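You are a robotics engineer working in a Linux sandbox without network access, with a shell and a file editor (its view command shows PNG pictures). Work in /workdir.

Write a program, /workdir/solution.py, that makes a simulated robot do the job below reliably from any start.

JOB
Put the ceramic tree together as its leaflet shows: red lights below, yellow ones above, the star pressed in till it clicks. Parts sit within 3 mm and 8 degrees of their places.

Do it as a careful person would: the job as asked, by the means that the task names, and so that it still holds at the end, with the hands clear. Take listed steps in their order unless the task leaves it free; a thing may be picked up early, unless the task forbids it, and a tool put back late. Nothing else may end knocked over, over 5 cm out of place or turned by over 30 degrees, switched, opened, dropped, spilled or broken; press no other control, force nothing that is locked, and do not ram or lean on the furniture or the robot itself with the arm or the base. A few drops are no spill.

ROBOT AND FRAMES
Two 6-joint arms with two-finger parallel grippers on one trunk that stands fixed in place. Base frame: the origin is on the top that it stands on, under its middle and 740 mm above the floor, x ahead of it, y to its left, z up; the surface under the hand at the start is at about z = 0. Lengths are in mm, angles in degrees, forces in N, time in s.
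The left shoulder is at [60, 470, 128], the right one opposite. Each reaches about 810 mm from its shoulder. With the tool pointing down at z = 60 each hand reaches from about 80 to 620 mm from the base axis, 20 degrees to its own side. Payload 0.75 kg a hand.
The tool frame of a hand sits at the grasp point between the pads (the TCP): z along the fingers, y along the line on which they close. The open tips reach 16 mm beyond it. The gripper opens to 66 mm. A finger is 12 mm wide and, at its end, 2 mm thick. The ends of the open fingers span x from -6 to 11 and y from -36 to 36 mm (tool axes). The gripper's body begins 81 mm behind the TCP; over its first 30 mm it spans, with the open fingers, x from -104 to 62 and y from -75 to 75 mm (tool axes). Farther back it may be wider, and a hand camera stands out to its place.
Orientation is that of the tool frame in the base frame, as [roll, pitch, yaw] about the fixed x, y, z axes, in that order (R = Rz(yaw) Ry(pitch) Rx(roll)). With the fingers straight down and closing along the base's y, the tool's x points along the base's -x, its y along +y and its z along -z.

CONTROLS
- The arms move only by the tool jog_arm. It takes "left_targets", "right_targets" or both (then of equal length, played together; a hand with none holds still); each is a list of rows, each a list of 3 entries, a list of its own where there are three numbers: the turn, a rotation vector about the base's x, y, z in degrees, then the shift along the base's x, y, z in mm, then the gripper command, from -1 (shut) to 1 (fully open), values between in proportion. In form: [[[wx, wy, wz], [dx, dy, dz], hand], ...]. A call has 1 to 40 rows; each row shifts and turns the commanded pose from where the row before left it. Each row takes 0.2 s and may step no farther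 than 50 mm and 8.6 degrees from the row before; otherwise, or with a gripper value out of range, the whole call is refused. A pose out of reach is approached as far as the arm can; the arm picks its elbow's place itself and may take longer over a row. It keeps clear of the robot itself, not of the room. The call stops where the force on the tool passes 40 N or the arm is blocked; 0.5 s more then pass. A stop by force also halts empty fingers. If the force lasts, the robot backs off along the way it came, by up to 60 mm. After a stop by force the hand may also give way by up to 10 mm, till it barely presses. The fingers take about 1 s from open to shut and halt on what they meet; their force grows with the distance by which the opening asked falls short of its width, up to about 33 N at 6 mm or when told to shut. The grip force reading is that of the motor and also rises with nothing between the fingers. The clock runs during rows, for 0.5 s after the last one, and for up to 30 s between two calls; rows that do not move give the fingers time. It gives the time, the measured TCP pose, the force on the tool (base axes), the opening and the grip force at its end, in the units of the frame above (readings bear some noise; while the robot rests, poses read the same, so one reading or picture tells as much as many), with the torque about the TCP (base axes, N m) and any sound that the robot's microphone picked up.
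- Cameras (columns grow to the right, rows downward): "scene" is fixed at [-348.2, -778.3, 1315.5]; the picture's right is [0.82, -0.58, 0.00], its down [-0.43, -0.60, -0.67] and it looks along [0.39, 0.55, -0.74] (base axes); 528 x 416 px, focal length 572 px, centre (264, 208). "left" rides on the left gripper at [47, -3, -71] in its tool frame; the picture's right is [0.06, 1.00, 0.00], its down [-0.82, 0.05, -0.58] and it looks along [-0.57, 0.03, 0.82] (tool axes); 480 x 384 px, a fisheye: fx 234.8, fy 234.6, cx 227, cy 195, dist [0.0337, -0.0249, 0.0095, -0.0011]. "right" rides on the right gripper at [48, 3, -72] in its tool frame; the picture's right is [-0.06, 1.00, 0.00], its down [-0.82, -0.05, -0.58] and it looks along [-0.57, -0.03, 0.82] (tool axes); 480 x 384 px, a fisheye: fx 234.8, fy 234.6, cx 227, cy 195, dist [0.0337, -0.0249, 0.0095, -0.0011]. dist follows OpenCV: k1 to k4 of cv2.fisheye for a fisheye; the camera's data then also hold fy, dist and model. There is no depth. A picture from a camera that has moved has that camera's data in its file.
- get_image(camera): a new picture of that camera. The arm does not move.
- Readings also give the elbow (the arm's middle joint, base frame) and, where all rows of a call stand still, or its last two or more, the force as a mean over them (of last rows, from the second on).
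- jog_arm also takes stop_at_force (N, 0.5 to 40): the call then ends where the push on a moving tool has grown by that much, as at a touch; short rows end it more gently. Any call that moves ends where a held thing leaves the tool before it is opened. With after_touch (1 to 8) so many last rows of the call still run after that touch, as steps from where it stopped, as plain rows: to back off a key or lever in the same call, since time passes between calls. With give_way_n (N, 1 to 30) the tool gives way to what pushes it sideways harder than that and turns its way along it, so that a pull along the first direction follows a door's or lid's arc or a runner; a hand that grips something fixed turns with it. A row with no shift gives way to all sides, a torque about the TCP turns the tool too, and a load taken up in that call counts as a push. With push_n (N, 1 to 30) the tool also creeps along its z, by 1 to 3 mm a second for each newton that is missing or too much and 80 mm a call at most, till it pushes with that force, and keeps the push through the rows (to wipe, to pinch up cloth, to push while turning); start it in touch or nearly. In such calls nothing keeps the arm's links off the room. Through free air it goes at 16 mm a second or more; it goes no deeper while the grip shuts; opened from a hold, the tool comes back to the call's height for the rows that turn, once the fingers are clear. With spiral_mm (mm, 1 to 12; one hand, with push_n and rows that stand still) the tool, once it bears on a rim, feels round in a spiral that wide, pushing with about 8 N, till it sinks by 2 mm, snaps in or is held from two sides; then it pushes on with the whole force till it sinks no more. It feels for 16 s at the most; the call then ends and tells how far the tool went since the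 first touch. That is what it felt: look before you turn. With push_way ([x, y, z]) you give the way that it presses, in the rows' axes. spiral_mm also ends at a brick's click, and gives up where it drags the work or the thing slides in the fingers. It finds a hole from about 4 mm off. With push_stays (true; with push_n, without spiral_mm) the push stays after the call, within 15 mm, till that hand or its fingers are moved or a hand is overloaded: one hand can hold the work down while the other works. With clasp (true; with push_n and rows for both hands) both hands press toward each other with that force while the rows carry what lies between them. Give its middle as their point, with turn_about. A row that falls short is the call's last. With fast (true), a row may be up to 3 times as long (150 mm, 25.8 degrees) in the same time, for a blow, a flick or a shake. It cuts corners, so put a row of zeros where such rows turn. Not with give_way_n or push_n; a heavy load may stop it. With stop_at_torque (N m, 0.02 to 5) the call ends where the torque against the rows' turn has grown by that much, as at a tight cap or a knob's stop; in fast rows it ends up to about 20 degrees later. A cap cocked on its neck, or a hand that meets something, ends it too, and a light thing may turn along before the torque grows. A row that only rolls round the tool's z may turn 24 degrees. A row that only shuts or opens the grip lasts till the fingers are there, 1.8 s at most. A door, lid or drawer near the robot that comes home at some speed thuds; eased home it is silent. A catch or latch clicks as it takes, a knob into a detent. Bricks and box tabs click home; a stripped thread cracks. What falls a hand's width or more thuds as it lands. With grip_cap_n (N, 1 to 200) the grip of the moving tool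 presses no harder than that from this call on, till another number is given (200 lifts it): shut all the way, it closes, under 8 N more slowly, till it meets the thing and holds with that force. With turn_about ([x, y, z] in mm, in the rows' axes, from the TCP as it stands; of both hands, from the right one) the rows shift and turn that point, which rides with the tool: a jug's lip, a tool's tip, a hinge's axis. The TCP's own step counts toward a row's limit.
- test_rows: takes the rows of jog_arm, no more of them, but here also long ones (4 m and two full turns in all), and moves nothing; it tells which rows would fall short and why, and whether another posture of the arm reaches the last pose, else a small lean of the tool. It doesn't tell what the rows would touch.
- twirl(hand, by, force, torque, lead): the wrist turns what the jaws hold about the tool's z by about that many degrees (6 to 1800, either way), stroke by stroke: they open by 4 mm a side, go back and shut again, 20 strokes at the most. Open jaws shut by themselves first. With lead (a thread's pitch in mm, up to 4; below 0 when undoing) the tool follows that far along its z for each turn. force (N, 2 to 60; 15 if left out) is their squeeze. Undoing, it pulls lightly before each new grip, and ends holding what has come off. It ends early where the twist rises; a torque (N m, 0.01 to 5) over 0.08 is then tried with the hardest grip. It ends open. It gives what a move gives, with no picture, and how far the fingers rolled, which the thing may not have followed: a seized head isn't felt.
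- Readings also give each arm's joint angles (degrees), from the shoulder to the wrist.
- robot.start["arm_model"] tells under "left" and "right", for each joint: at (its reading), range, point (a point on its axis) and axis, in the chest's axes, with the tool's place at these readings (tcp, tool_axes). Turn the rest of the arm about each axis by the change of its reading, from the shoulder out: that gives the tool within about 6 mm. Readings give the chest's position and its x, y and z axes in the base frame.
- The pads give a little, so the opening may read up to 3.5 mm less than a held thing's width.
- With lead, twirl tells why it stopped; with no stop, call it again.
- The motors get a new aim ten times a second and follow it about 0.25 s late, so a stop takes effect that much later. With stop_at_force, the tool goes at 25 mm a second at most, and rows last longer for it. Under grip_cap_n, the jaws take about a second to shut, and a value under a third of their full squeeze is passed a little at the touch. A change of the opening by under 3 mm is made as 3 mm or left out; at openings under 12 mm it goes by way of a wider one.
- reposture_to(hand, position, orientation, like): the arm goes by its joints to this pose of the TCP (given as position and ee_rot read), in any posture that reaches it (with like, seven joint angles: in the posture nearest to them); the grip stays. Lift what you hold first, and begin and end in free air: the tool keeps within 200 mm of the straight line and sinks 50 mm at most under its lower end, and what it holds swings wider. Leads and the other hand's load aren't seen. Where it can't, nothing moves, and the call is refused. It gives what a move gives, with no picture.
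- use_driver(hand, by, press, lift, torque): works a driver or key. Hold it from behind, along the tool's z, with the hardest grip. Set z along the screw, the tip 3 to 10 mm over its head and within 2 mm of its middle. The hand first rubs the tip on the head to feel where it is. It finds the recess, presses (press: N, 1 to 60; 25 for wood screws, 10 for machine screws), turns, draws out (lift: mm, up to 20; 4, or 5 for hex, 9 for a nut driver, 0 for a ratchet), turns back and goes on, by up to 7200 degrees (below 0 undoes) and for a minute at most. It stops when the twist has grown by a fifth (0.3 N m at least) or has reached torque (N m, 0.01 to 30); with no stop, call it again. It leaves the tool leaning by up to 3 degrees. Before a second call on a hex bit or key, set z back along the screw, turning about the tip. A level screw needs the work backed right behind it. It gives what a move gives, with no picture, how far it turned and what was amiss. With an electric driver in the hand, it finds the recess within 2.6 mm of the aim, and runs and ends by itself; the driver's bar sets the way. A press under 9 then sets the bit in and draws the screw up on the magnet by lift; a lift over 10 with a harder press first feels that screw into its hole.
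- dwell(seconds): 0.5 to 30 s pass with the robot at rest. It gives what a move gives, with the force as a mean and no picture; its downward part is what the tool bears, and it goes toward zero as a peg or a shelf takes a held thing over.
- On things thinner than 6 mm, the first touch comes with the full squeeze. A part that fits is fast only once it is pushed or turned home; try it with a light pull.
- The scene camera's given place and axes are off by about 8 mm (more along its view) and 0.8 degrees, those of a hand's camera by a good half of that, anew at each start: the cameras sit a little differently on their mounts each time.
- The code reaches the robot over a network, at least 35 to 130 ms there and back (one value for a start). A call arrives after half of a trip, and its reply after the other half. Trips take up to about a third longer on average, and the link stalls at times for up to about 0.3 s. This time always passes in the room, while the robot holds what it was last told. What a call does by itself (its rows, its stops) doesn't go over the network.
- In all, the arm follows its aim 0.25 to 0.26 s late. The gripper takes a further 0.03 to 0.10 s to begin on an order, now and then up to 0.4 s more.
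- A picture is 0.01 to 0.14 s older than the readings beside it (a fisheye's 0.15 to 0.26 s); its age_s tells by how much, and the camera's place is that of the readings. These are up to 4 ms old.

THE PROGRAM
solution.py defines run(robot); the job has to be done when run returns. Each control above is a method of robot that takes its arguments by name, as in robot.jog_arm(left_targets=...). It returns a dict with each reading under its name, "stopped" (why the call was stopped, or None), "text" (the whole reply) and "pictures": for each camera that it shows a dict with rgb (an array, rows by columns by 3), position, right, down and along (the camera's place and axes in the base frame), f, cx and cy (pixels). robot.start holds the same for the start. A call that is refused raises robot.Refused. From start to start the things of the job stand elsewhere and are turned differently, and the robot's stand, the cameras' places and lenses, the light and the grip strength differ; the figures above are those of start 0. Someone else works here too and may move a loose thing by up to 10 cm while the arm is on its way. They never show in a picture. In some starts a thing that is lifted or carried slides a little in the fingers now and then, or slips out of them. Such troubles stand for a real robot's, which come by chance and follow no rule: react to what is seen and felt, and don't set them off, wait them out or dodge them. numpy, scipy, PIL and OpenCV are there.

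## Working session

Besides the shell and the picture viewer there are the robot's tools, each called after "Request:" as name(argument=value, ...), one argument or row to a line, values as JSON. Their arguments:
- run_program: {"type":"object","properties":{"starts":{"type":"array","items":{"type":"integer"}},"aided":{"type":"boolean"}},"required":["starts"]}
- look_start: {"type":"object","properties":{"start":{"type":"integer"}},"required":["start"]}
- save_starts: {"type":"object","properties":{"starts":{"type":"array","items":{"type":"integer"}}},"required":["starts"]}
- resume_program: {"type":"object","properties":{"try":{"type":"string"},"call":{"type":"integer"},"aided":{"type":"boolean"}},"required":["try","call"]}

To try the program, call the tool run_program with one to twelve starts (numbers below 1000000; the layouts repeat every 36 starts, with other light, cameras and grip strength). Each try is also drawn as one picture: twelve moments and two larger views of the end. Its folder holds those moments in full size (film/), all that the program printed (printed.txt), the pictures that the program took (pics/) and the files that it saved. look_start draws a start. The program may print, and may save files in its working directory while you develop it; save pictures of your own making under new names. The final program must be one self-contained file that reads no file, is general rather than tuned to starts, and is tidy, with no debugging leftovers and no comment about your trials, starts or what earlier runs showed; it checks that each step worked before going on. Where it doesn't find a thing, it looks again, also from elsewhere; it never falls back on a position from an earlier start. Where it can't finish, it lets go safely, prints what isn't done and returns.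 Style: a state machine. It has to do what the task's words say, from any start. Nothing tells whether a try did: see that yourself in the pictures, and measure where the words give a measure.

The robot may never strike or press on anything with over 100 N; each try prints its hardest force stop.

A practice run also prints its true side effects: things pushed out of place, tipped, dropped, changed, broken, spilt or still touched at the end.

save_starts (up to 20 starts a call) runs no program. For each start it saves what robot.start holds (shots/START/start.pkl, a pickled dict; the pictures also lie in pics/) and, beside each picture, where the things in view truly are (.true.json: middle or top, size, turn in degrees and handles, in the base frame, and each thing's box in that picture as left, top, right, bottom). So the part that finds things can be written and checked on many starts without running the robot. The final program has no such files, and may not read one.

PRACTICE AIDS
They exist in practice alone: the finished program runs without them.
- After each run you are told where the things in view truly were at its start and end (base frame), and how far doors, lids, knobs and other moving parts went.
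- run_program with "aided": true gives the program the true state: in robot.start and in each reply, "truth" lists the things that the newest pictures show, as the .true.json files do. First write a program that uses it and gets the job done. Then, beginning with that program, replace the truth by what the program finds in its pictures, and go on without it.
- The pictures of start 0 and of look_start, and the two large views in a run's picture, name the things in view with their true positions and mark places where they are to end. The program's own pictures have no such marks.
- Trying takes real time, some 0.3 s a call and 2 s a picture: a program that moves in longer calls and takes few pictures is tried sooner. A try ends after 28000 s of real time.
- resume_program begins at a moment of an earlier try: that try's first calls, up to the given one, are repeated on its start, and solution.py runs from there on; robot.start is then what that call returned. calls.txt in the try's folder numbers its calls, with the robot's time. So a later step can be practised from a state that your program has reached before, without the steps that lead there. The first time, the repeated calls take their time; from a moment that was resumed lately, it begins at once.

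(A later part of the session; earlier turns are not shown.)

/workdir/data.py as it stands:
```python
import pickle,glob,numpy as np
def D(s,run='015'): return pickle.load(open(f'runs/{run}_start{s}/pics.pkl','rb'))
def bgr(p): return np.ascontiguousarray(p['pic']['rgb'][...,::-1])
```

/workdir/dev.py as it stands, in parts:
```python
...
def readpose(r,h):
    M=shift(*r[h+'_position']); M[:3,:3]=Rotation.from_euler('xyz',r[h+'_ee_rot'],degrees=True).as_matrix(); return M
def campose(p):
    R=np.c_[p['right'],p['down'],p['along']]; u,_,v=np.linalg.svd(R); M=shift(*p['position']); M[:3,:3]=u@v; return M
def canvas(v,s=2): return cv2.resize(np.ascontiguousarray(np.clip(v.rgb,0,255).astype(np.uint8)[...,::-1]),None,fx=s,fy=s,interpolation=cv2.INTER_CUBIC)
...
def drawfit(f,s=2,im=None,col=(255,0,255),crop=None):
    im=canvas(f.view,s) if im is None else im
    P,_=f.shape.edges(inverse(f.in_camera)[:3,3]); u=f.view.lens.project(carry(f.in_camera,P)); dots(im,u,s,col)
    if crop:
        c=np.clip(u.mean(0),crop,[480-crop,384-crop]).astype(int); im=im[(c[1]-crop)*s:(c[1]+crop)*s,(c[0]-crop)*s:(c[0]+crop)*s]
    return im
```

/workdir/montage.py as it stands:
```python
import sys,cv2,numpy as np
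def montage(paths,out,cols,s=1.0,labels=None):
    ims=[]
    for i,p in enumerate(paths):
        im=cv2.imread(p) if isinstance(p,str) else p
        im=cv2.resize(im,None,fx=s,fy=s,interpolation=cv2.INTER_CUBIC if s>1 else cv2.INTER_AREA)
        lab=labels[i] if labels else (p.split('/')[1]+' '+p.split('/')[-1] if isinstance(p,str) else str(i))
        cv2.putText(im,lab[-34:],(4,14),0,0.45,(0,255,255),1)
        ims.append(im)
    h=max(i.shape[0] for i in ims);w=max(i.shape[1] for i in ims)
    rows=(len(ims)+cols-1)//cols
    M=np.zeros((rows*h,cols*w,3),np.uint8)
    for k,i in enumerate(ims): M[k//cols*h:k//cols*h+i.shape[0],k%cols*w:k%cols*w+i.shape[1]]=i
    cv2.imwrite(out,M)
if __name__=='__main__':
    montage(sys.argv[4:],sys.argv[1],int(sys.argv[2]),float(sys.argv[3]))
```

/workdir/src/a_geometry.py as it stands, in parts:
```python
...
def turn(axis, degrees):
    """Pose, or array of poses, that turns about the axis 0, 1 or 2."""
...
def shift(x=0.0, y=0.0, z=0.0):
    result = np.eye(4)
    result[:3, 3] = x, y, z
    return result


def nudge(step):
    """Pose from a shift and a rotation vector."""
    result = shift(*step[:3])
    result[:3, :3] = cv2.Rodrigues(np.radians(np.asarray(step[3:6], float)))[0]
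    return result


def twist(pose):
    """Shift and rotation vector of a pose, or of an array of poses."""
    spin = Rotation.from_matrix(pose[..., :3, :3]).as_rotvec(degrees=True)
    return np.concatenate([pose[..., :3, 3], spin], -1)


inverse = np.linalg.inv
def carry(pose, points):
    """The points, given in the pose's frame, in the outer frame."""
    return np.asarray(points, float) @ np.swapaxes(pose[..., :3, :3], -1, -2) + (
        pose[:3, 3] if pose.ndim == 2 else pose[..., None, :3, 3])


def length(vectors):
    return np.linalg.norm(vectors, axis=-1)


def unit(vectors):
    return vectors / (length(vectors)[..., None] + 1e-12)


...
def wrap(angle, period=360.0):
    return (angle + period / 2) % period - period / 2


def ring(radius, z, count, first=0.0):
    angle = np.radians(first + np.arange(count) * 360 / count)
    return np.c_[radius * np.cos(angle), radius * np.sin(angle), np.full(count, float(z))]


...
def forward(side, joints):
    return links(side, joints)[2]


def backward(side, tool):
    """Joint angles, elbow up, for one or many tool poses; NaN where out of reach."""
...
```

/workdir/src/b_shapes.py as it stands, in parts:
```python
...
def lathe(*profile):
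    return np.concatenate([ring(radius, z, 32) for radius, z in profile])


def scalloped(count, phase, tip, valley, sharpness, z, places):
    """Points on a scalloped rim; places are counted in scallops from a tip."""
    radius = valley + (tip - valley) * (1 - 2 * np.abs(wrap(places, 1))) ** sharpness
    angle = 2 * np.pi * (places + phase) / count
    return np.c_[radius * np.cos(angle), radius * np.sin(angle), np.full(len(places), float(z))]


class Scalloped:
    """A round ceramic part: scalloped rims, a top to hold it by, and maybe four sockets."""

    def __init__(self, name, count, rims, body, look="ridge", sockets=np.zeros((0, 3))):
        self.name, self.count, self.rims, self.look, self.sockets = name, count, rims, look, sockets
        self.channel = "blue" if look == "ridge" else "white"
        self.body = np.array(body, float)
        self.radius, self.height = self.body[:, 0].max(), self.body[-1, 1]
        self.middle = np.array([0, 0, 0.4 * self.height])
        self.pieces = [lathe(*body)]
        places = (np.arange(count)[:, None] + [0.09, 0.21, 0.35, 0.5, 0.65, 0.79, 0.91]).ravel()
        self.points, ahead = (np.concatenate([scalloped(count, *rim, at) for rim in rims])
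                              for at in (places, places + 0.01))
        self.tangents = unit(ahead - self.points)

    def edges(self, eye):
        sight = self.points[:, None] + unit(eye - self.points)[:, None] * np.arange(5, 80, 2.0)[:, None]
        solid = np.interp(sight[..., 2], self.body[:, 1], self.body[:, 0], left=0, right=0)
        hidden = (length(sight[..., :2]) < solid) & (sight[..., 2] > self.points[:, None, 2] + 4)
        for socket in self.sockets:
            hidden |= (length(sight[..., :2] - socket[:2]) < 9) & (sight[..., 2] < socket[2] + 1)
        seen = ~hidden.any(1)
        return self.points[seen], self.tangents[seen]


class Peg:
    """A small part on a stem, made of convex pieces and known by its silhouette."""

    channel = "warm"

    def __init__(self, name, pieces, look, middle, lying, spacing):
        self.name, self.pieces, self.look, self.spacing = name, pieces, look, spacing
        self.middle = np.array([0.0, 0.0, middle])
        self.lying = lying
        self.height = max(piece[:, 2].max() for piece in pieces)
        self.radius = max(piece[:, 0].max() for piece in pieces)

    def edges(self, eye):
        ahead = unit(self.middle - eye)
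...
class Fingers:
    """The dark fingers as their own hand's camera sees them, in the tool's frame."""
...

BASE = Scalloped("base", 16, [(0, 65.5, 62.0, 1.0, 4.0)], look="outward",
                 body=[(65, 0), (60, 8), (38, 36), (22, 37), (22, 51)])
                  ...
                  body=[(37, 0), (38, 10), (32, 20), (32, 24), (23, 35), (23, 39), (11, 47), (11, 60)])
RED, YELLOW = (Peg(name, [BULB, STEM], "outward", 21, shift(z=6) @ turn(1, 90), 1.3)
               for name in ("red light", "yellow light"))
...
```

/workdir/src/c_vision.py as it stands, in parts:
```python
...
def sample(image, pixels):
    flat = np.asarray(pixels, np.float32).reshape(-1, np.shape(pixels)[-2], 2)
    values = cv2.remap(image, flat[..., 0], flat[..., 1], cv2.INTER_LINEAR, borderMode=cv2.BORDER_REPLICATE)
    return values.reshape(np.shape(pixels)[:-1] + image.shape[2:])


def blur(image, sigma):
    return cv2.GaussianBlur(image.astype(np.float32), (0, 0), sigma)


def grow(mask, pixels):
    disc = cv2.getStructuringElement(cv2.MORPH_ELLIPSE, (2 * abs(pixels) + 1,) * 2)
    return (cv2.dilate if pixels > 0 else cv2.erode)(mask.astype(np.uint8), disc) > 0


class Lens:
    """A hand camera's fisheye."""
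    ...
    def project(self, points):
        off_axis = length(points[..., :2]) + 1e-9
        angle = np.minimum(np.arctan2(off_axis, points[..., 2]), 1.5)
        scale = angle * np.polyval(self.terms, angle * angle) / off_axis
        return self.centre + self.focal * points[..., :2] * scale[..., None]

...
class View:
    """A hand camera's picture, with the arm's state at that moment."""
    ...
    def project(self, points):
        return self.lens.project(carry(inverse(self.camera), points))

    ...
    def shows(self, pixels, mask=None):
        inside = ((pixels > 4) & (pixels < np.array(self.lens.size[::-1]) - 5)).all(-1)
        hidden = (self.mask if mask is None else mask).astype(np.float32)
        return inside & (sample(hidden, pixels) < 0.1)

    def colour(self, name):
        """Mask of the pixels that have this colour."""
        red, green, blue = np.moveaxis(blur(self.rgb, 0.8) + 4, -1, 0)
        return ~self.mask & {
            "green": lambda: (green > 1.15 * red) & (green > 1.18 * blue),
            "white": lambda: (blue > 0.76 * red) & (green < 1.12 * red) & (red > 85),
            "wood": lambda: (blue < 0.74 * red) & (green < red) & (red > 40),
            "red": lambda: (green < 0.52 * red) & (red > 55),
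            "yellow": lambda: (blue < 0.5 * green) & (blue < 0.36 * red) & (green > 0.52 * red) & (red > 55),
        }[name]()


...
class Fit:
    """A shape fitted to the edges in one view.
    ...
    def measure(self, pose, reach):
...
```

View /workdir/tmp/a.png

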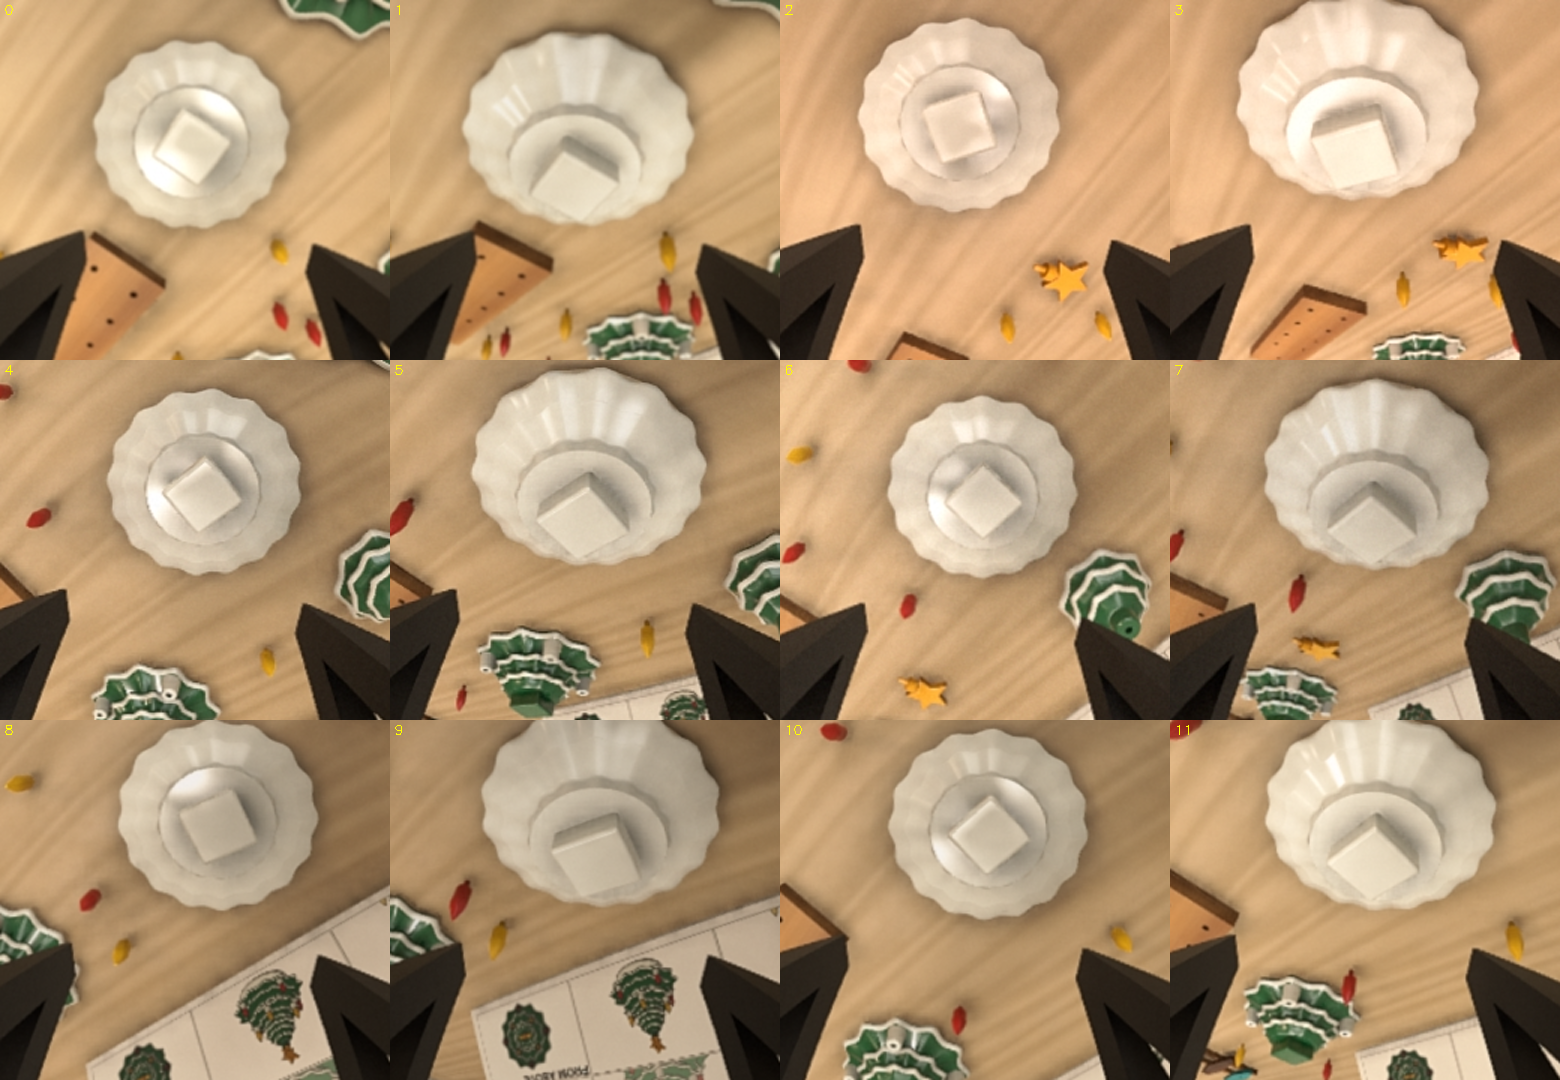

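```bash
cd /workdir; cat > off.py <<'EOF'
from dev import *
from data import *
class FA:
    load=None
    def __init__(s,h,P):
        s.side=h; p=P[0]; s.lens=Lens(p['pic']); s.white_balance=np.ones(3); s.mount=inverse(readpose(p['read'],h))@campose(p['pic']); s.off=np.zeros(6)
        v=s.view(p); f=Fit(v,Fingers(v.opening),np.eye(4),[4,4,6,.4,.4,.4],(24,16,10,6,3,2),camera=s.mount,mask=s.lens.dark_corners); s.mount=inverse(f.in_camera); s.fit=f
        px=np.concatenate([(lambda v:v.rgb[~v.mask])(s.view(p)) for p in P[:3]]); px=px[px[:,0]>60]
        ratio=px/px[:,:1]; warm=ratio[:,2]<np.percentile(ratio[:,2],70); s.raw=np.median(px[warm],0)
        s.white_balance=180*WOOD/s.raw
    def tool_at(s,q): return forward(s.side,q+s.off)
    def view(s,p):
        s.joints=backward(s.side,readpose(p['read'],s.side)); s.opening=p['read'][s.side+'_opening']; return View(s,p['pic']['rgb'])
STARTS=(0,7,12,22,33,34)
EOF
cat > t2.py <<'EOF'
from off import *
ims=[]
for s in STARTS:
    P,T=D(s)
    for h in ('left','right'):
        Q=[p for p in P if p['hand']==h]; a=FA(h,Q); print(s,h,a.raw,a.raw/a.raw[0])
        if h=='left':
            v=a.view(Q[3]); ims.append(canvas(v,1)); r,g,b=np.moveaxis(blur(v.rgb,.8)+4,-1,0)
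            ims.append(cv2.applyColorMap(np.clip((b/r-.2)*255/.8,0,255).astype(np.uint8),cv2.COLORMAP_TURBO))
montage(ims,'tmp/a.png',4,.9)
EOF
python t2.py
```

```text
0 left [171. 139. 101.] [1.   0.81 0.59]
0 right [223. 180. 128.] [1.   0.81 0.57]
7 left [180. 140. 102.] [1.   0.78 0.57]
7 right [181. 151. 113.] [1.   0.83 0.62]
12 left [161. 133.  99.] [1.   0.83 0.61]
12 right [182. 140.  96.] [1.   0.77 0.53]
22 left [154. 128.  97.] [1.   0.83 0.63]
22 right [208. 175. 130.] [1.   0.84 0.62]
33 left [139. 114.  86.] [1.   0.82 0.62]
33 right [172. 141. 100.] [1.   0.82 0.58]
34 left [155. 125.  92.] [1.   0.81 0.59]
34 right [191. 155. 110.] [1.   0.81 0.58]
```

View /workdir/tmp/a.png

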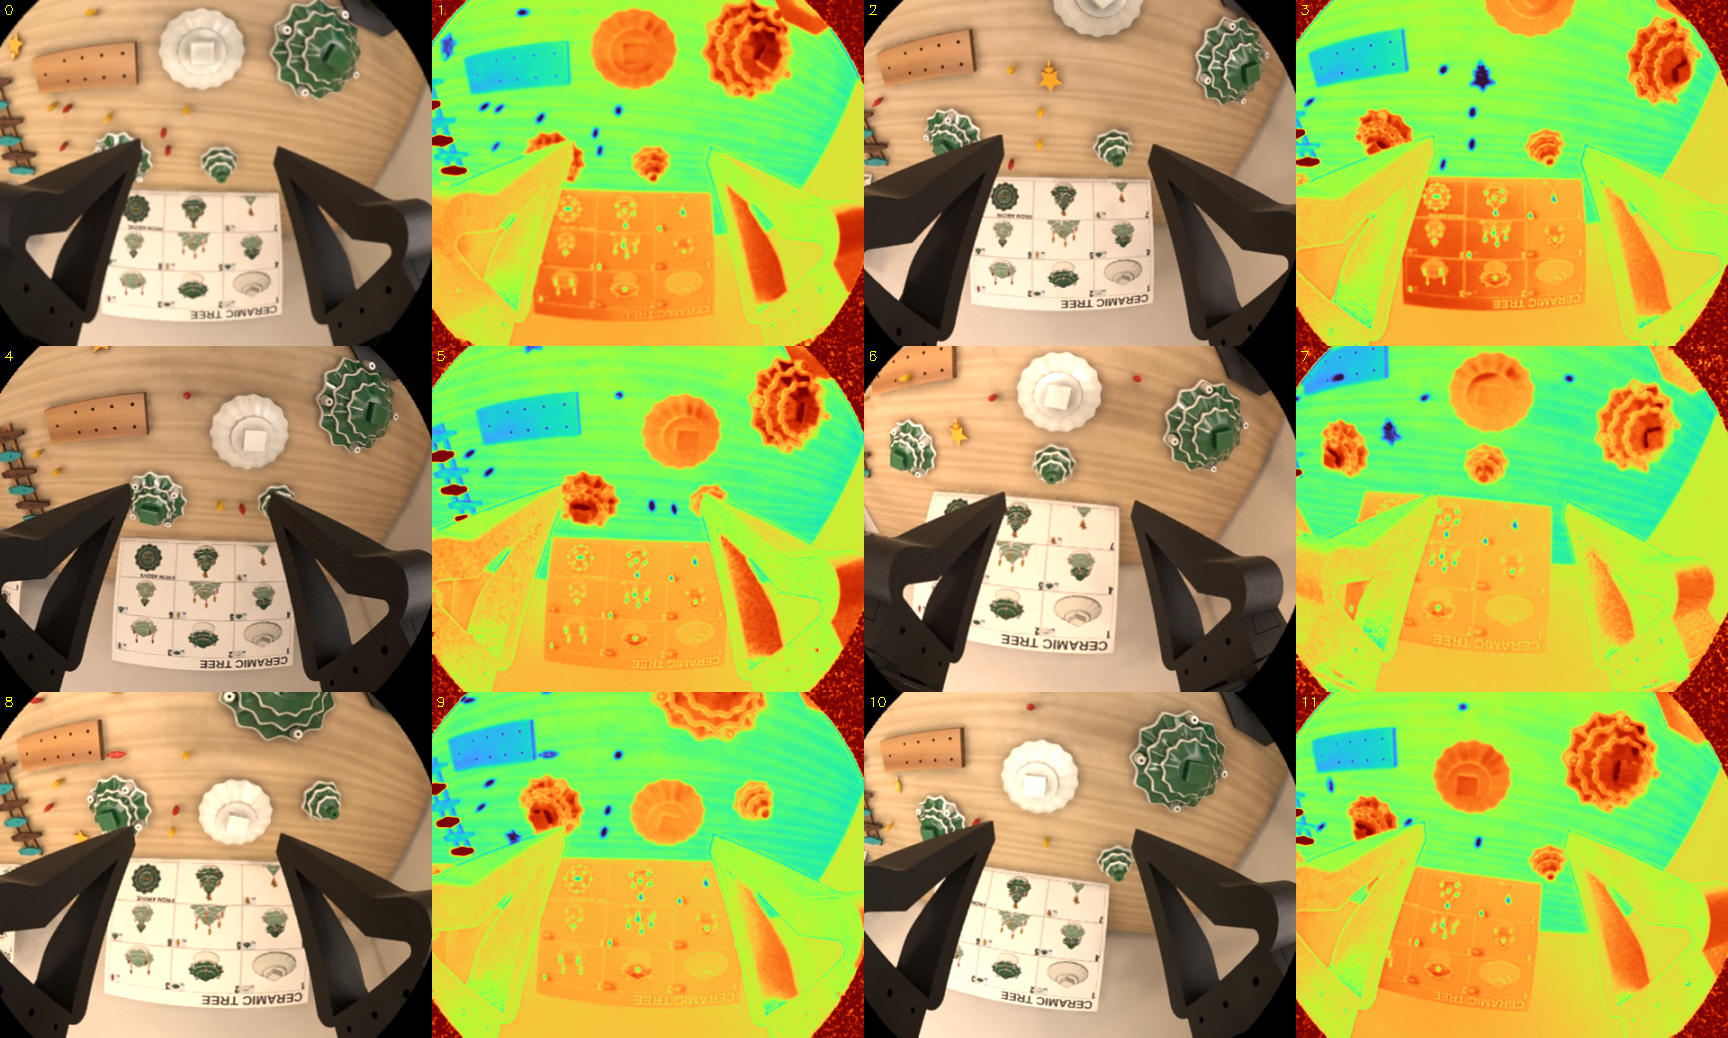

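```bash
cd /workdir; python - <<'EOF'
s=open('src/c_vision.py').read()
s=s.replace('''"white": lambda: (blue > 0.76 * red) & (green < 1.12 * red) & (red > 85),
            "wood": lambda: (blue < 0.74 * red) & (green < red) & (red > 40),''','''"white": lambda: (blue > 0.71 * red) & (green < 1.12 * red) & (red > 85),
            "ceramic": lambda: (blue > 0.71 * red) | (green > red),''')
open('src/c_vision.py','w').write(s)
EOF
cat > src/d_finding.py <<'EOF'


# ----------------------------------------------------------------------------- finding parts

CELL = 3.0
CELLS = np.stack(np.meshgrid(np.arange(-90, 720, CELL), np.arange(-510, 780, CELL), indexing="ij"), -1)


def from_above(view, z, *masks):
    """Which cells of the level z the view shows, and the masks laid out on these cells."""
    pixels = view.project(np.dstack([CELLS, np.full(CELLS.shape[:2], z)]))
    seen = view.shows(pixels)
    return [seen] + [seen & (sample(mask.astype(np.float32), pixels) > 0.5) for mask in masks]


def share_within(cells, inner, outer):
    """For every cell, the share of set cells in a ring around it."""
    reach = int(outer / CELL)
    distance = CELL * np.hypot(*np.mgrid[-reach:reach + 1, -reach:reach + 1])
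    kernel = ((distance >= inner) & (distance <= outer)).astype(np.float32)
    return cv2.filter2D(cells.astype(np.float32), -1, kernel / kernel.sum(), borderType=cv2.BORDER_CONSTANT)


def fit_any_scallop(view, shape, place, slack):
    """The best fit near this place, whichever way the scallops point."""
    fits = [Fit(view, shape, place @ turn(2, yaw), slack, (9, 6, 4, 2, 2))
            for yaw in np.arange(4) * 90 / shape.count]
    return max(fits, key=lambda fit: fit.quality)


def find_scalloped(view, shape, z=0.0):
    """Fit of the base or of a tier that stands at the height z somewhere in the view, or None."""
    colour = view.colour("white" if shape is BASE else "green")
    seen, ceramic, coloured = from_above(view, z + 12, view.colour("ceramic"), colour)
    disc, halo = (0, 0.9 * shape.radius), (1.15 * shape.radius, 1.15 * shape.radius + 15)
    in_sight = share_within(seen, *disc) + 1e-3
    score = share_within(ceramic, *disc) / in_sight - share_within(ceramic, *halo) / (share_within(seen, *halo) + 1e-3)
    score[(in_sight < 0.55) | (share_within(coloured, *disc) / in_sight < (0.75 if shape is BASE else 0.2))] = 0
    for _ in range(3):
        if score.max() < 0.45:
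            break
        peak = CELLS[np.unravel_index(score.argmax(), score.shape)]
        around = length(CELLS - peak) < shape.radius
        x, y = CELLS[around & (score > score.max() - 0.03)].mean(0)
        fit = fit_any_scallop(view, shape, shift(x, y, z), (8, 8, 12, 2, 2, 6))
        if fit.quality > 0.55:
            return fit
        score[around] = 0
    return None
EOF
cat > t2.py <<'EOF'
from off import *
import time
SH={'tree base':BASE,'large tree tier':LARGE,'medium tree tier':MEDIUM,'small tree tier':SMALL}
def tpose(t): return shift(t['centre'][0],t['centre'][1],0)@turn(2,t['yaw'])
out=[];bad=[]
for s in STARTS:
    P,T=D(s); t0=time.time(); n=0
    for h in ('left','right'):
        Q=[p for p in P if p['hand']==h]; a=FA(h,Q)
        for i,p in enumerate(Q):
            v=a.view(p)
            for t in T:
                if t['name'] not in SH: continue
                sh=SH[t['name']]
                if p['tag'] not in ('survey','start',t['name']): continue
                f=find_scalloped(v,sh); n+=1
                vis=v.shows(v.project(carry(tpose(t),sh.points))).mean()
                if f is None:
                    if vis>.7: print('miss',s,h,i,p['tag'],sh.name,round(vis,2)); bad.append(canvas(v,1))
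                    continue
                e=twist(inverse(tpose(t))@f.pose)
                if length(e[:2])>45: print('WRONG',s,h,i,sh.name,e,f.quality); continue
                out.append(dict(s=s,h=h,i=i,name=t['name'],t=t,q=v.joints,C=f.in_camera,quality=f.quality,tag=p['tag'],e=e))
    print(s,n,time.time()-t0)
for n in SH: 
    o=[x for x in out if x['name']==n]; print(n,len(o),np.percentile([x['quality'] for x in o],[5,25,50,75]),np.percentile([wrap(x['e'][5],360/SH[n].count) for x in o],[10,50,90]))
pickle.dump(out,open('tmp/fits.pkl','wb'))
if bad: montage(bad[:12],'tmp/a.png',4,.8)
EOF
python t2.py
```

```text
WRONG 0 left 1 small tier [ -86.5  -220.7     2.71   -0.02   -1.05  -29.05] 0.5643564356435643
0 55 5.954143524169922
miss 7 left 15 large tree tier large tier 0.93
miss 7 left 16 large tree tier large tier 0.94
miss 7 left 17 large tree tier large tier 1.0
7 55 5.894899606704712
WRONG 12 left 4 base [655.37 375.08  -1.16  12.03   1.37 106.99] 0.5671641791044776
miss 12 left 15 large tree tier large tier 0.96
miss 12 right 1 survey small tier 0.98
WRONG 12 right 2 small tier [-247.19  -73.32    6.37   -1.6     1.16  -41.63] 0.5660377358490566
12 55 6.119678974151611
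22 56 5.931439161300659
miss 33 left 19 large tree tier large tier 0.92
miss 33 left 20 medium tree tier medium tier 1.0
miss 33 left 21 medium tree tier medium tier 0.98
miss 33 left 23 medium tree tier medium tier 1.0
33 62 6.95248556137085
WRONG 34 left 1 small tier [-316.91  -84.77    8.79   -0.53   -2.83  -60.36] 0.6
WRONG 34 left 26 small tier [-283.8  -109.43    5.05   -1.2    -2.31  -12.22] 0.6363636363636364
34 56 6.047629356384277
tree base 66 [1. 1. 1. 1.] [-4.93 -0.    2.97]
large tree tier 44 [0.85 0.9  0.96 0.99] [-4.98 -0.59  2.46]
medium tree tier 68 [0.75 0.81 0.87 0.91] [-1.68  0.57  2.67]
small tree tier 69 [0.94 0.97 0.98 0.99] [-4.88  0.02  2.44]
```

View /workdir/tmp/a.png

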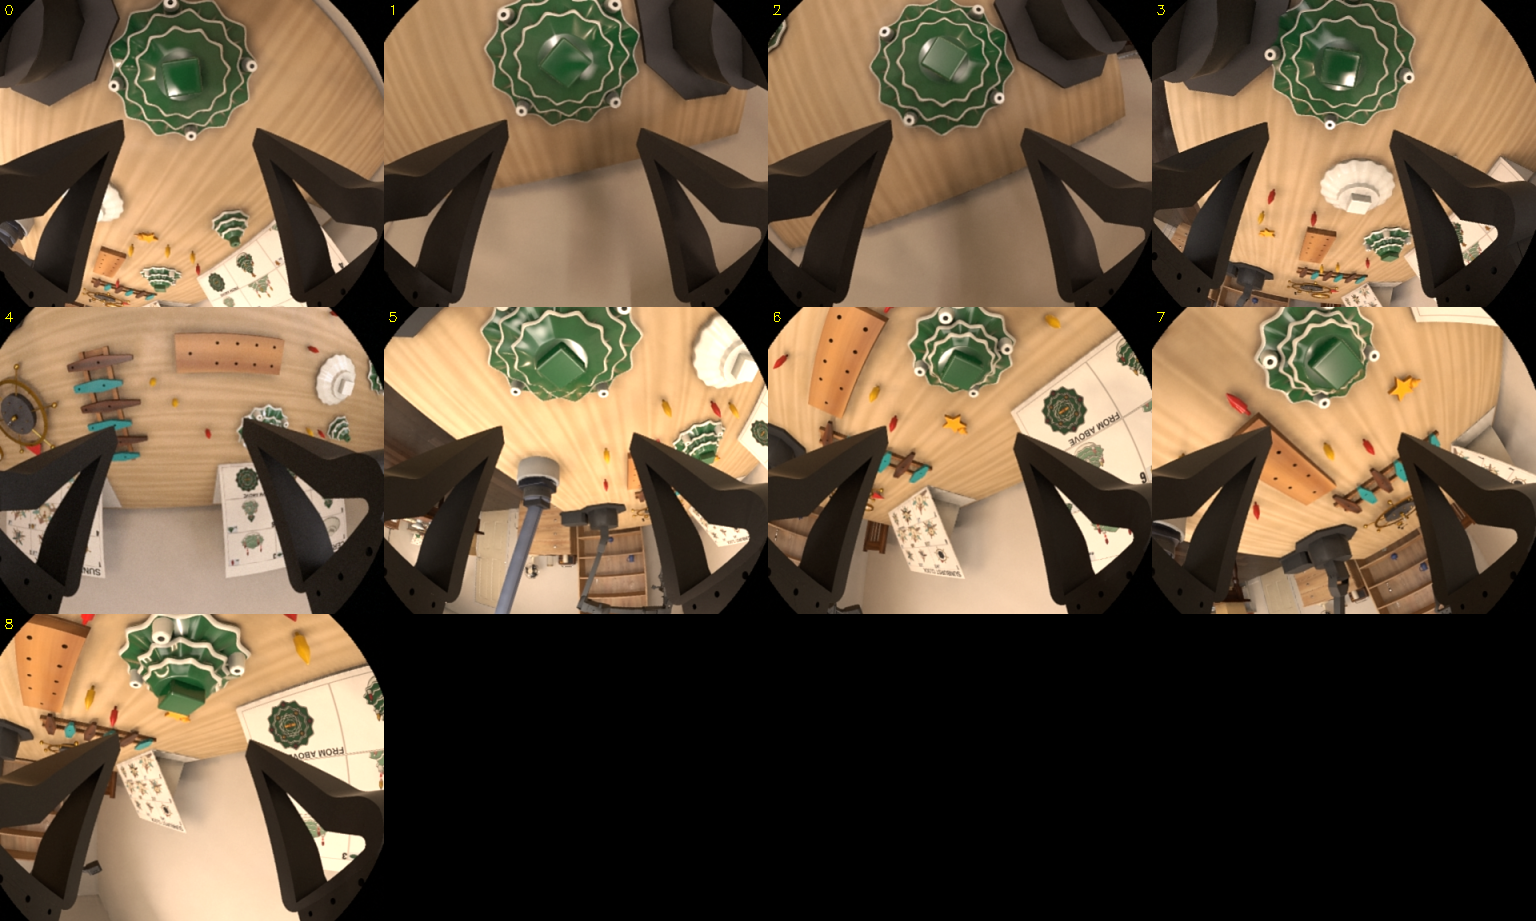

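```bash
cd /workdir; python - <<'EOF'
s=open('src/c_vision.py').read()
s=s.replace('''            "ceramic": lambda: (blue > 0.71 * red) | (green > red),\n''','')
open('src/c_vision.py','w').write(s)
s=open('src/d_finding.py').read()
a=s.index('    colour = view.colour("white"'); b=s.index('    for _ in range(3):\n        if score.max()')
s=s[:a]+'''    colour = view.colour("white") if shape is BASE else grow(grow(view.colour("green"), 5), -4)
    seen, coloured = from_above(view, z + 12, colour)
    disc, halo = (0, 0.9 * shape.radius), (1.1 * shape.radius, 1.1 * shape.radius + 15)
    inside, outside = (share_within(coloured, *zone) / (share_within(seen, *zone) + 1e-3) for zone in (disc, halo))
    score = (inside - outside) * (share_within(seen, *disc) > 0.55)
'''+s[b:]
s=s.replace("fit.quality > 0.55","fit.quality > 0.68")
open('src/d_finding.py','w').write(s)
EOF
python t2.py
```

```text
WRONG 0 left 2 base [-201.88  156.14    9.35    1.84   -0.3  -168.92] 0.7954545454545454
miss 0 left 32 small tree tier small tier 1.0
miss 0 left 33 small tree tier small tier 1.0
0 55 6.003607749938965
WRONG 7 left 23 small tier [ 93.43 411.95  -1.3   -1.8    6.41 172.6 ] 0.7678571428571429
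miss 7 left 25 small tree tier small tier 1.0
miss 7 left 27 small tree tier small tier 1.0
miss 7 right 9 medium tree tier medium tier 1.0
miss 7 right 11 medium tree tier medium tier 1.0
7 55 5.687628746032715
miss 12 left 1 survey medium tier 0.96
miss 12 left 18 large tree tier large tier 0.94
miss 12 right 1 survey small tier 0.98
12 55 5.572778940200806
miss 22 left 17 large tree tier large tier 0.96
miss 22 left 19 large tree tier large tier 0.94
miss 22 left 31 small tree tier small tier 1.0
22 56 5.700024843215942
miss 33 left 17 large tree tier large tier 0.96
miss 33 left 19 large tree tier large tier 0.92
miss 33 left 20 medium tree tier medium tier 1.0
miss 33 left 21 medium tree tier medium tier 0.98
miss 33 left 23 medium tree tier medium tier 1.0
miss 33 left 34 small tree tier small tier 1.0
33 62 6.26607871055603
miss 34 left 14 large tree tier large tier 0.94
34 56 5.322064399719238
tree base 66 [1. 1. 1. 1.] [-4.93 -0.    2.97]
large tree tier 43 [0.87 0.93 0.97 0.99] [-5.   -0.45  2.4 ]
medium tree tier 64 [0.73 0.81 0.87 0.91] [-1.72  0.51  2.76]
small tree tier 64 [0.94 0.96 0.98 0.99] [-5.13  0.13  2.81]
```

```bash
cd /workdir; cat > ba1.py <<'EOF'
from off import *
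SH={'tree base':BASE,'large tree tier':LARGE,'medium tree tier':MEDIUM,'small tree tier':SMALL}
out=pickle.load(open('tmp/fits.pkl','rb'))
arms={}
for s in STARTS:
    P,T=D(s)
    for h in ('left','right'):
        Q=[p for p in P if p['hand']==h]; arms[s,h]=(FA(h,Q),Q)
U=np.array([.09,.21,.35,.5,.65,.79,.91]); K=np.array([0,1,2,3,2,1,0])
for name,sh in SH.items():
    o=[x for x in out if x['name']==name and x['tag']==name]
    views=[arms[x['s'],x['h']][0].view(arms[x['s'],x['h']][1][x['i']]) for x in o]
    nr=len(sh.rims); par=np.array([[[length(p[:2]),p[2]] for p in scalloped(sh.count,*r,U[:4])] for r in sh.rims])
    def pts(par):
        P=[]
        for r,p in zip(sh.rims,par):
            a=2*np.pi*((np.arange(sh.count)[:,None]+U).ravel()+r[0])/sh.count; k=np.tile(K,sh.count)
            P.append(np.c_[p[k,0]*np.cos(a),p[k,0]*np.sin(a),p[k,1]])
        return np.concatenate(P)
    Cs=[x['C'] for x in o]; par0=par.copy()
    for it in range(5):
        sh.points=pts(par); H=np.zeros((par.size,par.size)); g=np.zeros(par.size); E=[];qs=[];ks=[]
        for j,v in enumerate(views):
            f=Fit(v,sh,Cs[j],(5,5,5,3,3,3) if sh is not BASE else (5,5,5,1,1,3),(3,2),camera=np.eye(4)); Cs[j]=f.in_camera; qs.append(f.quality)
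            P,N,Tg,_=f.measure(Cs[j],2); idx=length(P[:,None]-sh.points).argmin(1)
            err=lambda par,d:((v.lens.project(carry(Cs[j]@nudge(d),pts(par)[idx]))-Tg)*N).sum(1)
            e=err(par,np.zeros(6)); E.append(e); ks.append(idx)
            A=np.stack([err(par+1e-3*d.reshape(par.shape),np.zeros(6))-e for d in np.eye(par.size)],1)/1e-3
            B=np.stack([err(par,1e-3*d)-e for d in np.eye(6)],1)/1e-3; w=1/(1+(e/.4)**2)
            S=np.linalg.inv(B.T*w@B+1e-3*np.eye(6)); AB=A.T*w@B
            H+=A.T*w@A-AB@S@AB.T; g+=A.T*w@e-AB@S@(B.T*w@e)
        par=par-np.linalg.solve(H+.3*np.eye(par.size),g+.3*(par-par0).ravel()).reshape(par.shape)
        E=np.concatenate(E); print(name,it,len(o),'med err',np.median(np.abs(E)).round(3),'q',np.percentile(qs,[5,50]))
    print(np.swapaxes(par,1,2).reshape(nr,-1))
    ks=np.concatenate(ks); print(np.array([[np.median(E[(ks//(7*sh.count)==r)&(ks%7==k)]) for k in range(7)] for r in range(nr)]))
    ims=[drawfit(Fit(views[j],sh,Cs[j],(5,5,5,3,3,3),(2,),camera=np.eye(4)),4,crop=100 if sh is not SMALL else 60) for j in (1,3)]
    cv2.imwrite(f'tmp/{name[:4]}.png',cv2.resize(np.hstack(ims),(1600,800)))
montage(['tmp/medi.png','tmp/smal.png'],'tmp/a.png',1,.8)
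EOF
python ba1.py
```

```text
tree base 0 36 med err 0.106 q [1. 1.]
tree base 1 36 med err 0.056 q [1. 1.]
tree base 2 36 med err 0.056 q [1. 1.]
tree base 3 36 med err 0.056 q [1. 1.]
tree base 4 36 med err 0.056 q [1. 1.]
[[64.81 64.06 62.86 62.23  3.99  3.92  3.99  4.1 ]]
[[-0.    0.01 -0.   -0.    0.01 -0.   -0.  ]]
large tree tier 0 28 med err 0.157 q [0.86 0.97]
large tree tier 1 28 med err 0.063 q [0.89 0.97]
large tree tier 2 28 med err 0.063 q [0.89 0.97]
large tree tier 3 28 med err 0.063 q [0.89 0.97]
large tree tier 4 28 med err 0.063 q [0.89 0.97]
[[89.78 86.65 83.18 81.78  9.46  9.5   9.61  9.31]
 [69.51 67.01 64.26 63.6  22.09 22.36 22.25 22.2 ]
 [48.07 46.58 44.94 44.22 39.12 39.08 39.24 39.37]]
[[-0.    0.01  0.01 -0.   -0.    0.02 -0.01]
 [-0.   -0.01  0.     nan -0.03  0.01 -0.  ]
 [-0.    0.01  0.    0.01  0.01 -0.01  0.  ]]
medium tree tier 0 36 med err 0.345 q [0.73 0.82]
medium tree tier 1 36 med err 0.124 q [0.92 0.98]
medium tree tier 2 36 med err 0.108 q [0.92 0.97]
medium tree tier 3 36 med err 0.109 q [0.92 0.97]
medium tree tier 4 36 med err 0.109 q [0.92 0.97]
[[63.95 61.77 59.32 58.25  9.19  9.13  9.24  9.28]
 [43.55 42.16 40.5  39.89 22.41 22.52 22.61 22.74]
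 [35.02 34.2  33.25 32.85 37.41 37.17 37.12 37.18]]
[[ 0.02 -0.01  0.   -0.    0.01  0.01  0.01]
 [-0.01  0.02  0.03  0.05  0.02  0.    0.  ]
 [ 0.    0.01  0.02  0.01  0.01 -0.01 -0.01]]
small tree tier 0 29 med err 0.15 q [0.97 0.98]
small tree tier 1 29 med err 0.09 q [0.92 0.96]
small tree tier 2 29 med err 0.09 q [0.92 0.96]
small tree tier 3 29 med err 0.09 q [0.91 0.96]
small tree tier 4 29 med err 0.089 q [0.91 0.96]
[[38.37 37.18 36.04 35.52  9.59  9.69 10.17 10.4 ]
 [31.84 30.78 29.71 29.16 22.7  22.05 22.29 22.45]
 [21.86 21.36 20.79 20.54 37.38 37.19 37.24 37.23]]
[[-0.01 -0.01  0.02  0.05 -0.03  0.    0.  ]
 [ 0.    0.01  0.02 -0.01 -0.01  0.02 -0.03]
 [ 0.   -0.01  0.    0.01  0.02  0.01  0.01]]
numpy/_core/fromnumeric.py:3860: RuntimeWarning: Mean of empty slice.
  return _methods._mean(a, axis=axis, dtype=dtype,
numpy/_core/_methods.py:144: RuntimeWarning: invalid value encountered in scalar divide
  ret = ret.dtype.type(ret / rcount)
```

View /workdir/tmp/a.png

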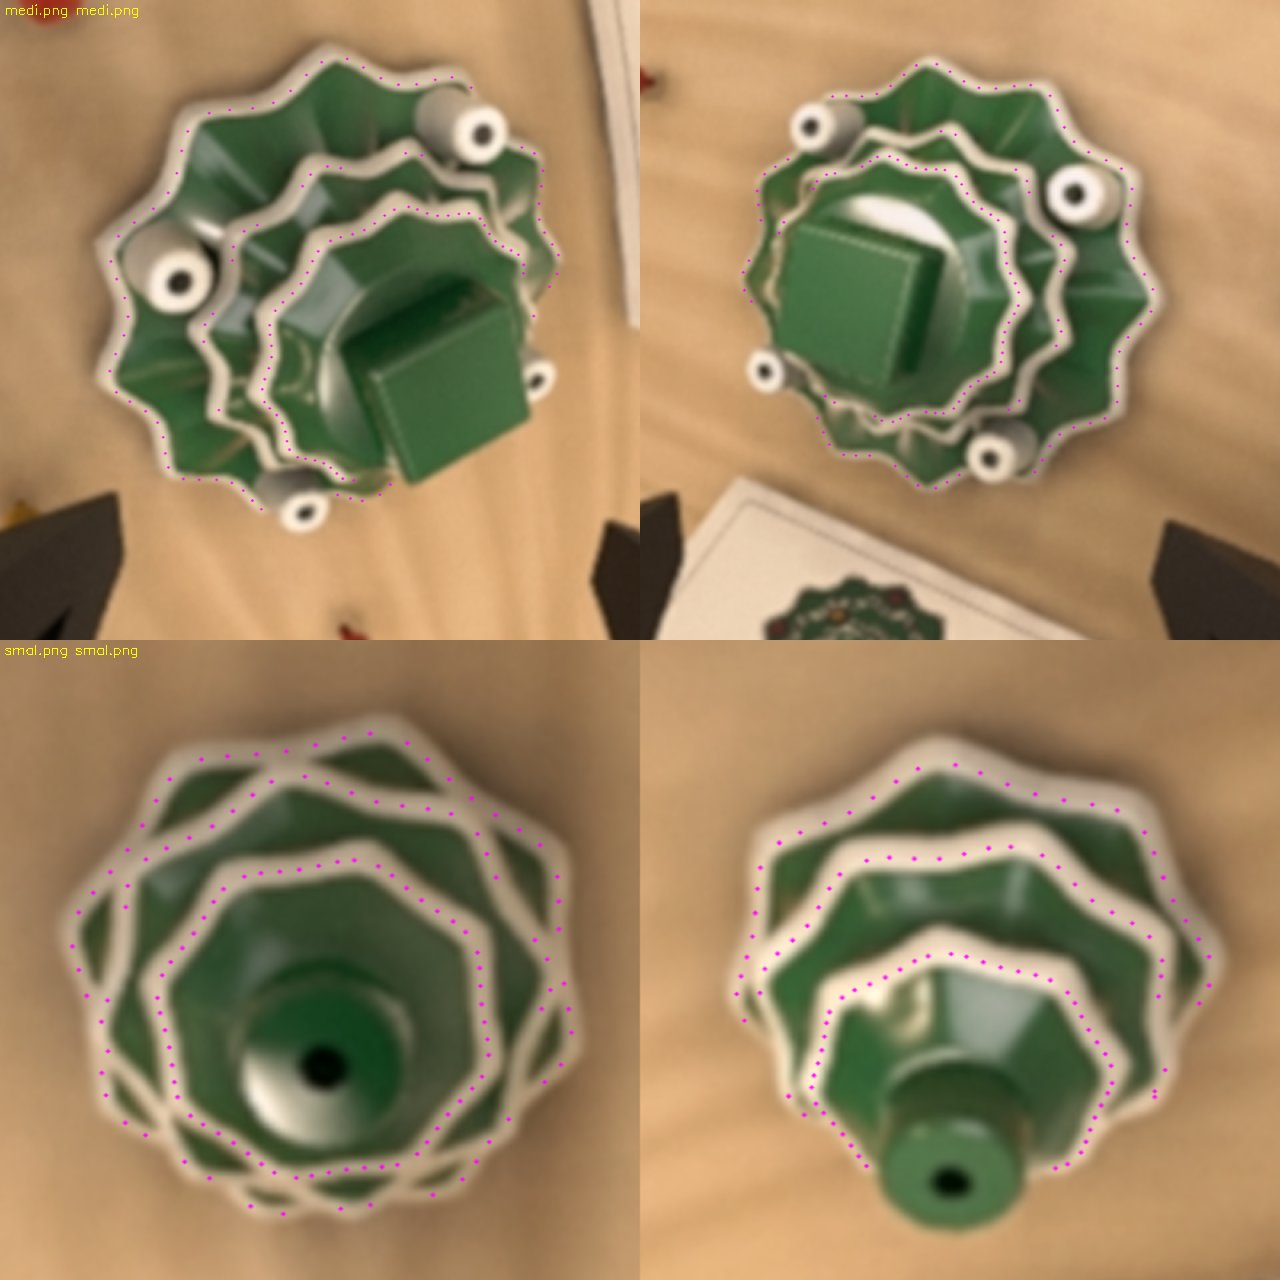

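```bash
cd /workdir; python - <<'EOF'
s=open('src/b_shapes.py').read()
a=s.index('def scalloped('); b=s.index('class Peg:')
s=s[:a]+'''class Scalloped:
    """A round ceramic part with scalloped rims, a top to hold it by and maybe four sockets.

    A rim is given by its phase in scallops, its radii near a tip and in a valley, and its height.
    The top is given by its radius and by the heights at which it begins and ends.
    """

    PLACES = np.array([0.09, 0.21, 0.35, 0.5, 0.65, 0.79, 0.91])

    def __init__(self, name, count, rims, top, sockets=np.zeros((0, 3)), white=False):
        self.name, self.count, self.rims, self.sockets = name, count, rims, sockets
        self.channel, self.look = ("white", "outward") if white else ("blue", "ridge")
        self.radius, self.height = rims[0][1] + 3, top[2]
        self.middle = np.array([0, 0, 0.4 * self.height])
        self.core = np.array([(valley, z) for _, _, valley, z in rims] + [(top[0], top[1]), (top[0], top[2])])
        self.pieces = [lathe((self.radius - 2, 0), (self.radius, rims[0][3]), *self.core[1:] + [3, 0])]
        self.profile = np.array([1, 0.71, 0.24, 0] if white else [1, 0.61, 0.18, 0])
        loops = [self.rim_points(*rim) for rim in rims]
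        self.points = np.concatenate(loops)
        self.tangents = np.concatenate([unit(np.gradient(loop.reshape(count, -1, 3), axis=1)).reshape(-1, 3)
                                        for loop in loops])

    def rim_points(self, phase, tip, valley, z):
        radius = np.tile(valley + (tip - valley) * np.r_[self.profile, self.profile[2::-1]], self.count)
        angle = 2 * np.pi * (np.arange(self.count)[:, None] + self.PLACES + phase).ravel() / self.count
        return np.c_[radius * np.cos(angle), radius * np.sin(angle), np.full(len(angle), float(z))]

    def edges(self, eye):
        sight = self.points[:, None] + unit(eye - self.points)[:, None] * np.arange(5, 80, 2.0)[:, None]
        solid = np.interp(sight[..., 2], self.core[:, 1], self.core[:, 0], left=0, right=0)
        hidden = length(sight[..., :2]) < solid + 2 * (sight[..., 2] > self.points[:, None, 2] + 10)
        for socket in self.sockets:
            hidden |= (length(sight[..., :2] - socket[:2]) < 8.5) & (sight[..., 2] < socket[2] + 1)
        seen = ~hidden.any(1)
        return self.points[seen], self.tangents[seen]


'''+s[b:]
a=s.index('BASE = Scalloped'); b=s.index('RED, YELLOW =')
s=s[:a]+'''BASE = Scalloped("base", 16, [(0, 64.8, 62.2, 4.0)], (21, 36, 51), white=True)
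LARGE = Scalloped("large tier", 12, [(0, 89.8, 81.8, 9.5), (0.5, 69.5, 63.4, 22.2), (0, 48.1, 44.2, 39.2)],
                  (21, 50, 65), sockets=ring(79.0, 27.0, 4))
MEDIUM = Scalloped("medium tier", 12, [(0.5, 63.9, 58.3, 9.2), (0, 47.0, 43.0, 22.5), (0.5, 35.0, 32.8, 37.2)],
                   (21, 46, 61), sockets=ring(53.0, 27.0, 4, 45))
SMALL = Scalloped("small tier", 8, [(0, 38.4, 35.5, 9.7), (0.5, 31.8, 29.2, 22.4), (0, 21.9, 20.5, 37.2)],
                  (10, 48, 60))
'''+s[b:]
open('src/b_shapes.py','w').write(s)
s=open('ba1.py').read()
s=s.replace("par=np.array([[[length(p[:2]),p[2]] for p in scalloped(sh.count,*r,U[:4])] for r in sh.rims])","par=np.array([r[1:] for r in sh.rims])")
a=s.index("    def pts(par):"); b=s.index("    Cs=[")
s=s[:a]+"    def pts(par): return np.concatenate([sh.rim_points(r[0],*p) for r,p in zip(sh.rims,par)])\n"+s[b:]
s=s.replace("print(np.swapaxes(par,1,2).reshape(nr,-1))","print(par)").replace("E=np.concatenate(E); print(","E=np.concatenate(E); it==4 and print(")
s=s.replace("montage(['tmp/medi.png','tmp/smal.png'],'tmp/a.png',1,.8)","montage(['tmp/medi.png','tmp/larg.png'],'tmp/a.png',1,.7)")
open('ba1.py','w').write(s)
EOF
python ba1.py 2>&1 | grep -v Warn
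```

```text
tree base 4 36 med err 0.056 q [1. 1.]
[[64.78 62.23  4.  ]]
[[-0.02  0.03 -0.   -0.02  0.    0.02 -0.01]]
large tree tier 4 28 med err 0.065 q [0.87 0.97]
[[89.77 81.81  9.68]
 [69.56 63.34 22.12]
 [48.11 44.31 39.11]]
[[-0.01  0.03  0.02 -0.03  0.01  0.02 -0.01]
 [-0.01 -0.   -0.    0.   -0.01  0.02 -0.01]
 [-0.01  0.02 -0.01  0.   -0.01  0.01 -0.  ]]
medium tree tier 4 36 med err 0.185 q [0.77 0.93]
[[65.05 59.3   9.35]
 [44.75 40.7  21.57]
 [35.61 33.4  37.95]]
[[-0.06 -0.08 -0.1  -0.05 -0.11 -0.06 -0.05]
 [ 0.68  0.51  0.39  0.52  0.43  0.47  0.62]
 [-0.05 -0.09 -0.07 -0.05 -0.06 -0.1  -0.06]]
small tree tier 4 29 med err 0.106 q [0.9  0.93]
[[38.41 35.31  9.53]
 [31.86 29.23 22.51]
 [21.87 20.55 37.26]]
[[-0.01 -0.02  0.16  0.3   0.04 -0.01  0.02]
 [-0.02  0.04  0.02 -0.04 -0.    0.05 -0.05]
 [-0.01 -0.01 -0.    0.01  0.01 -0.    0.01]]
```

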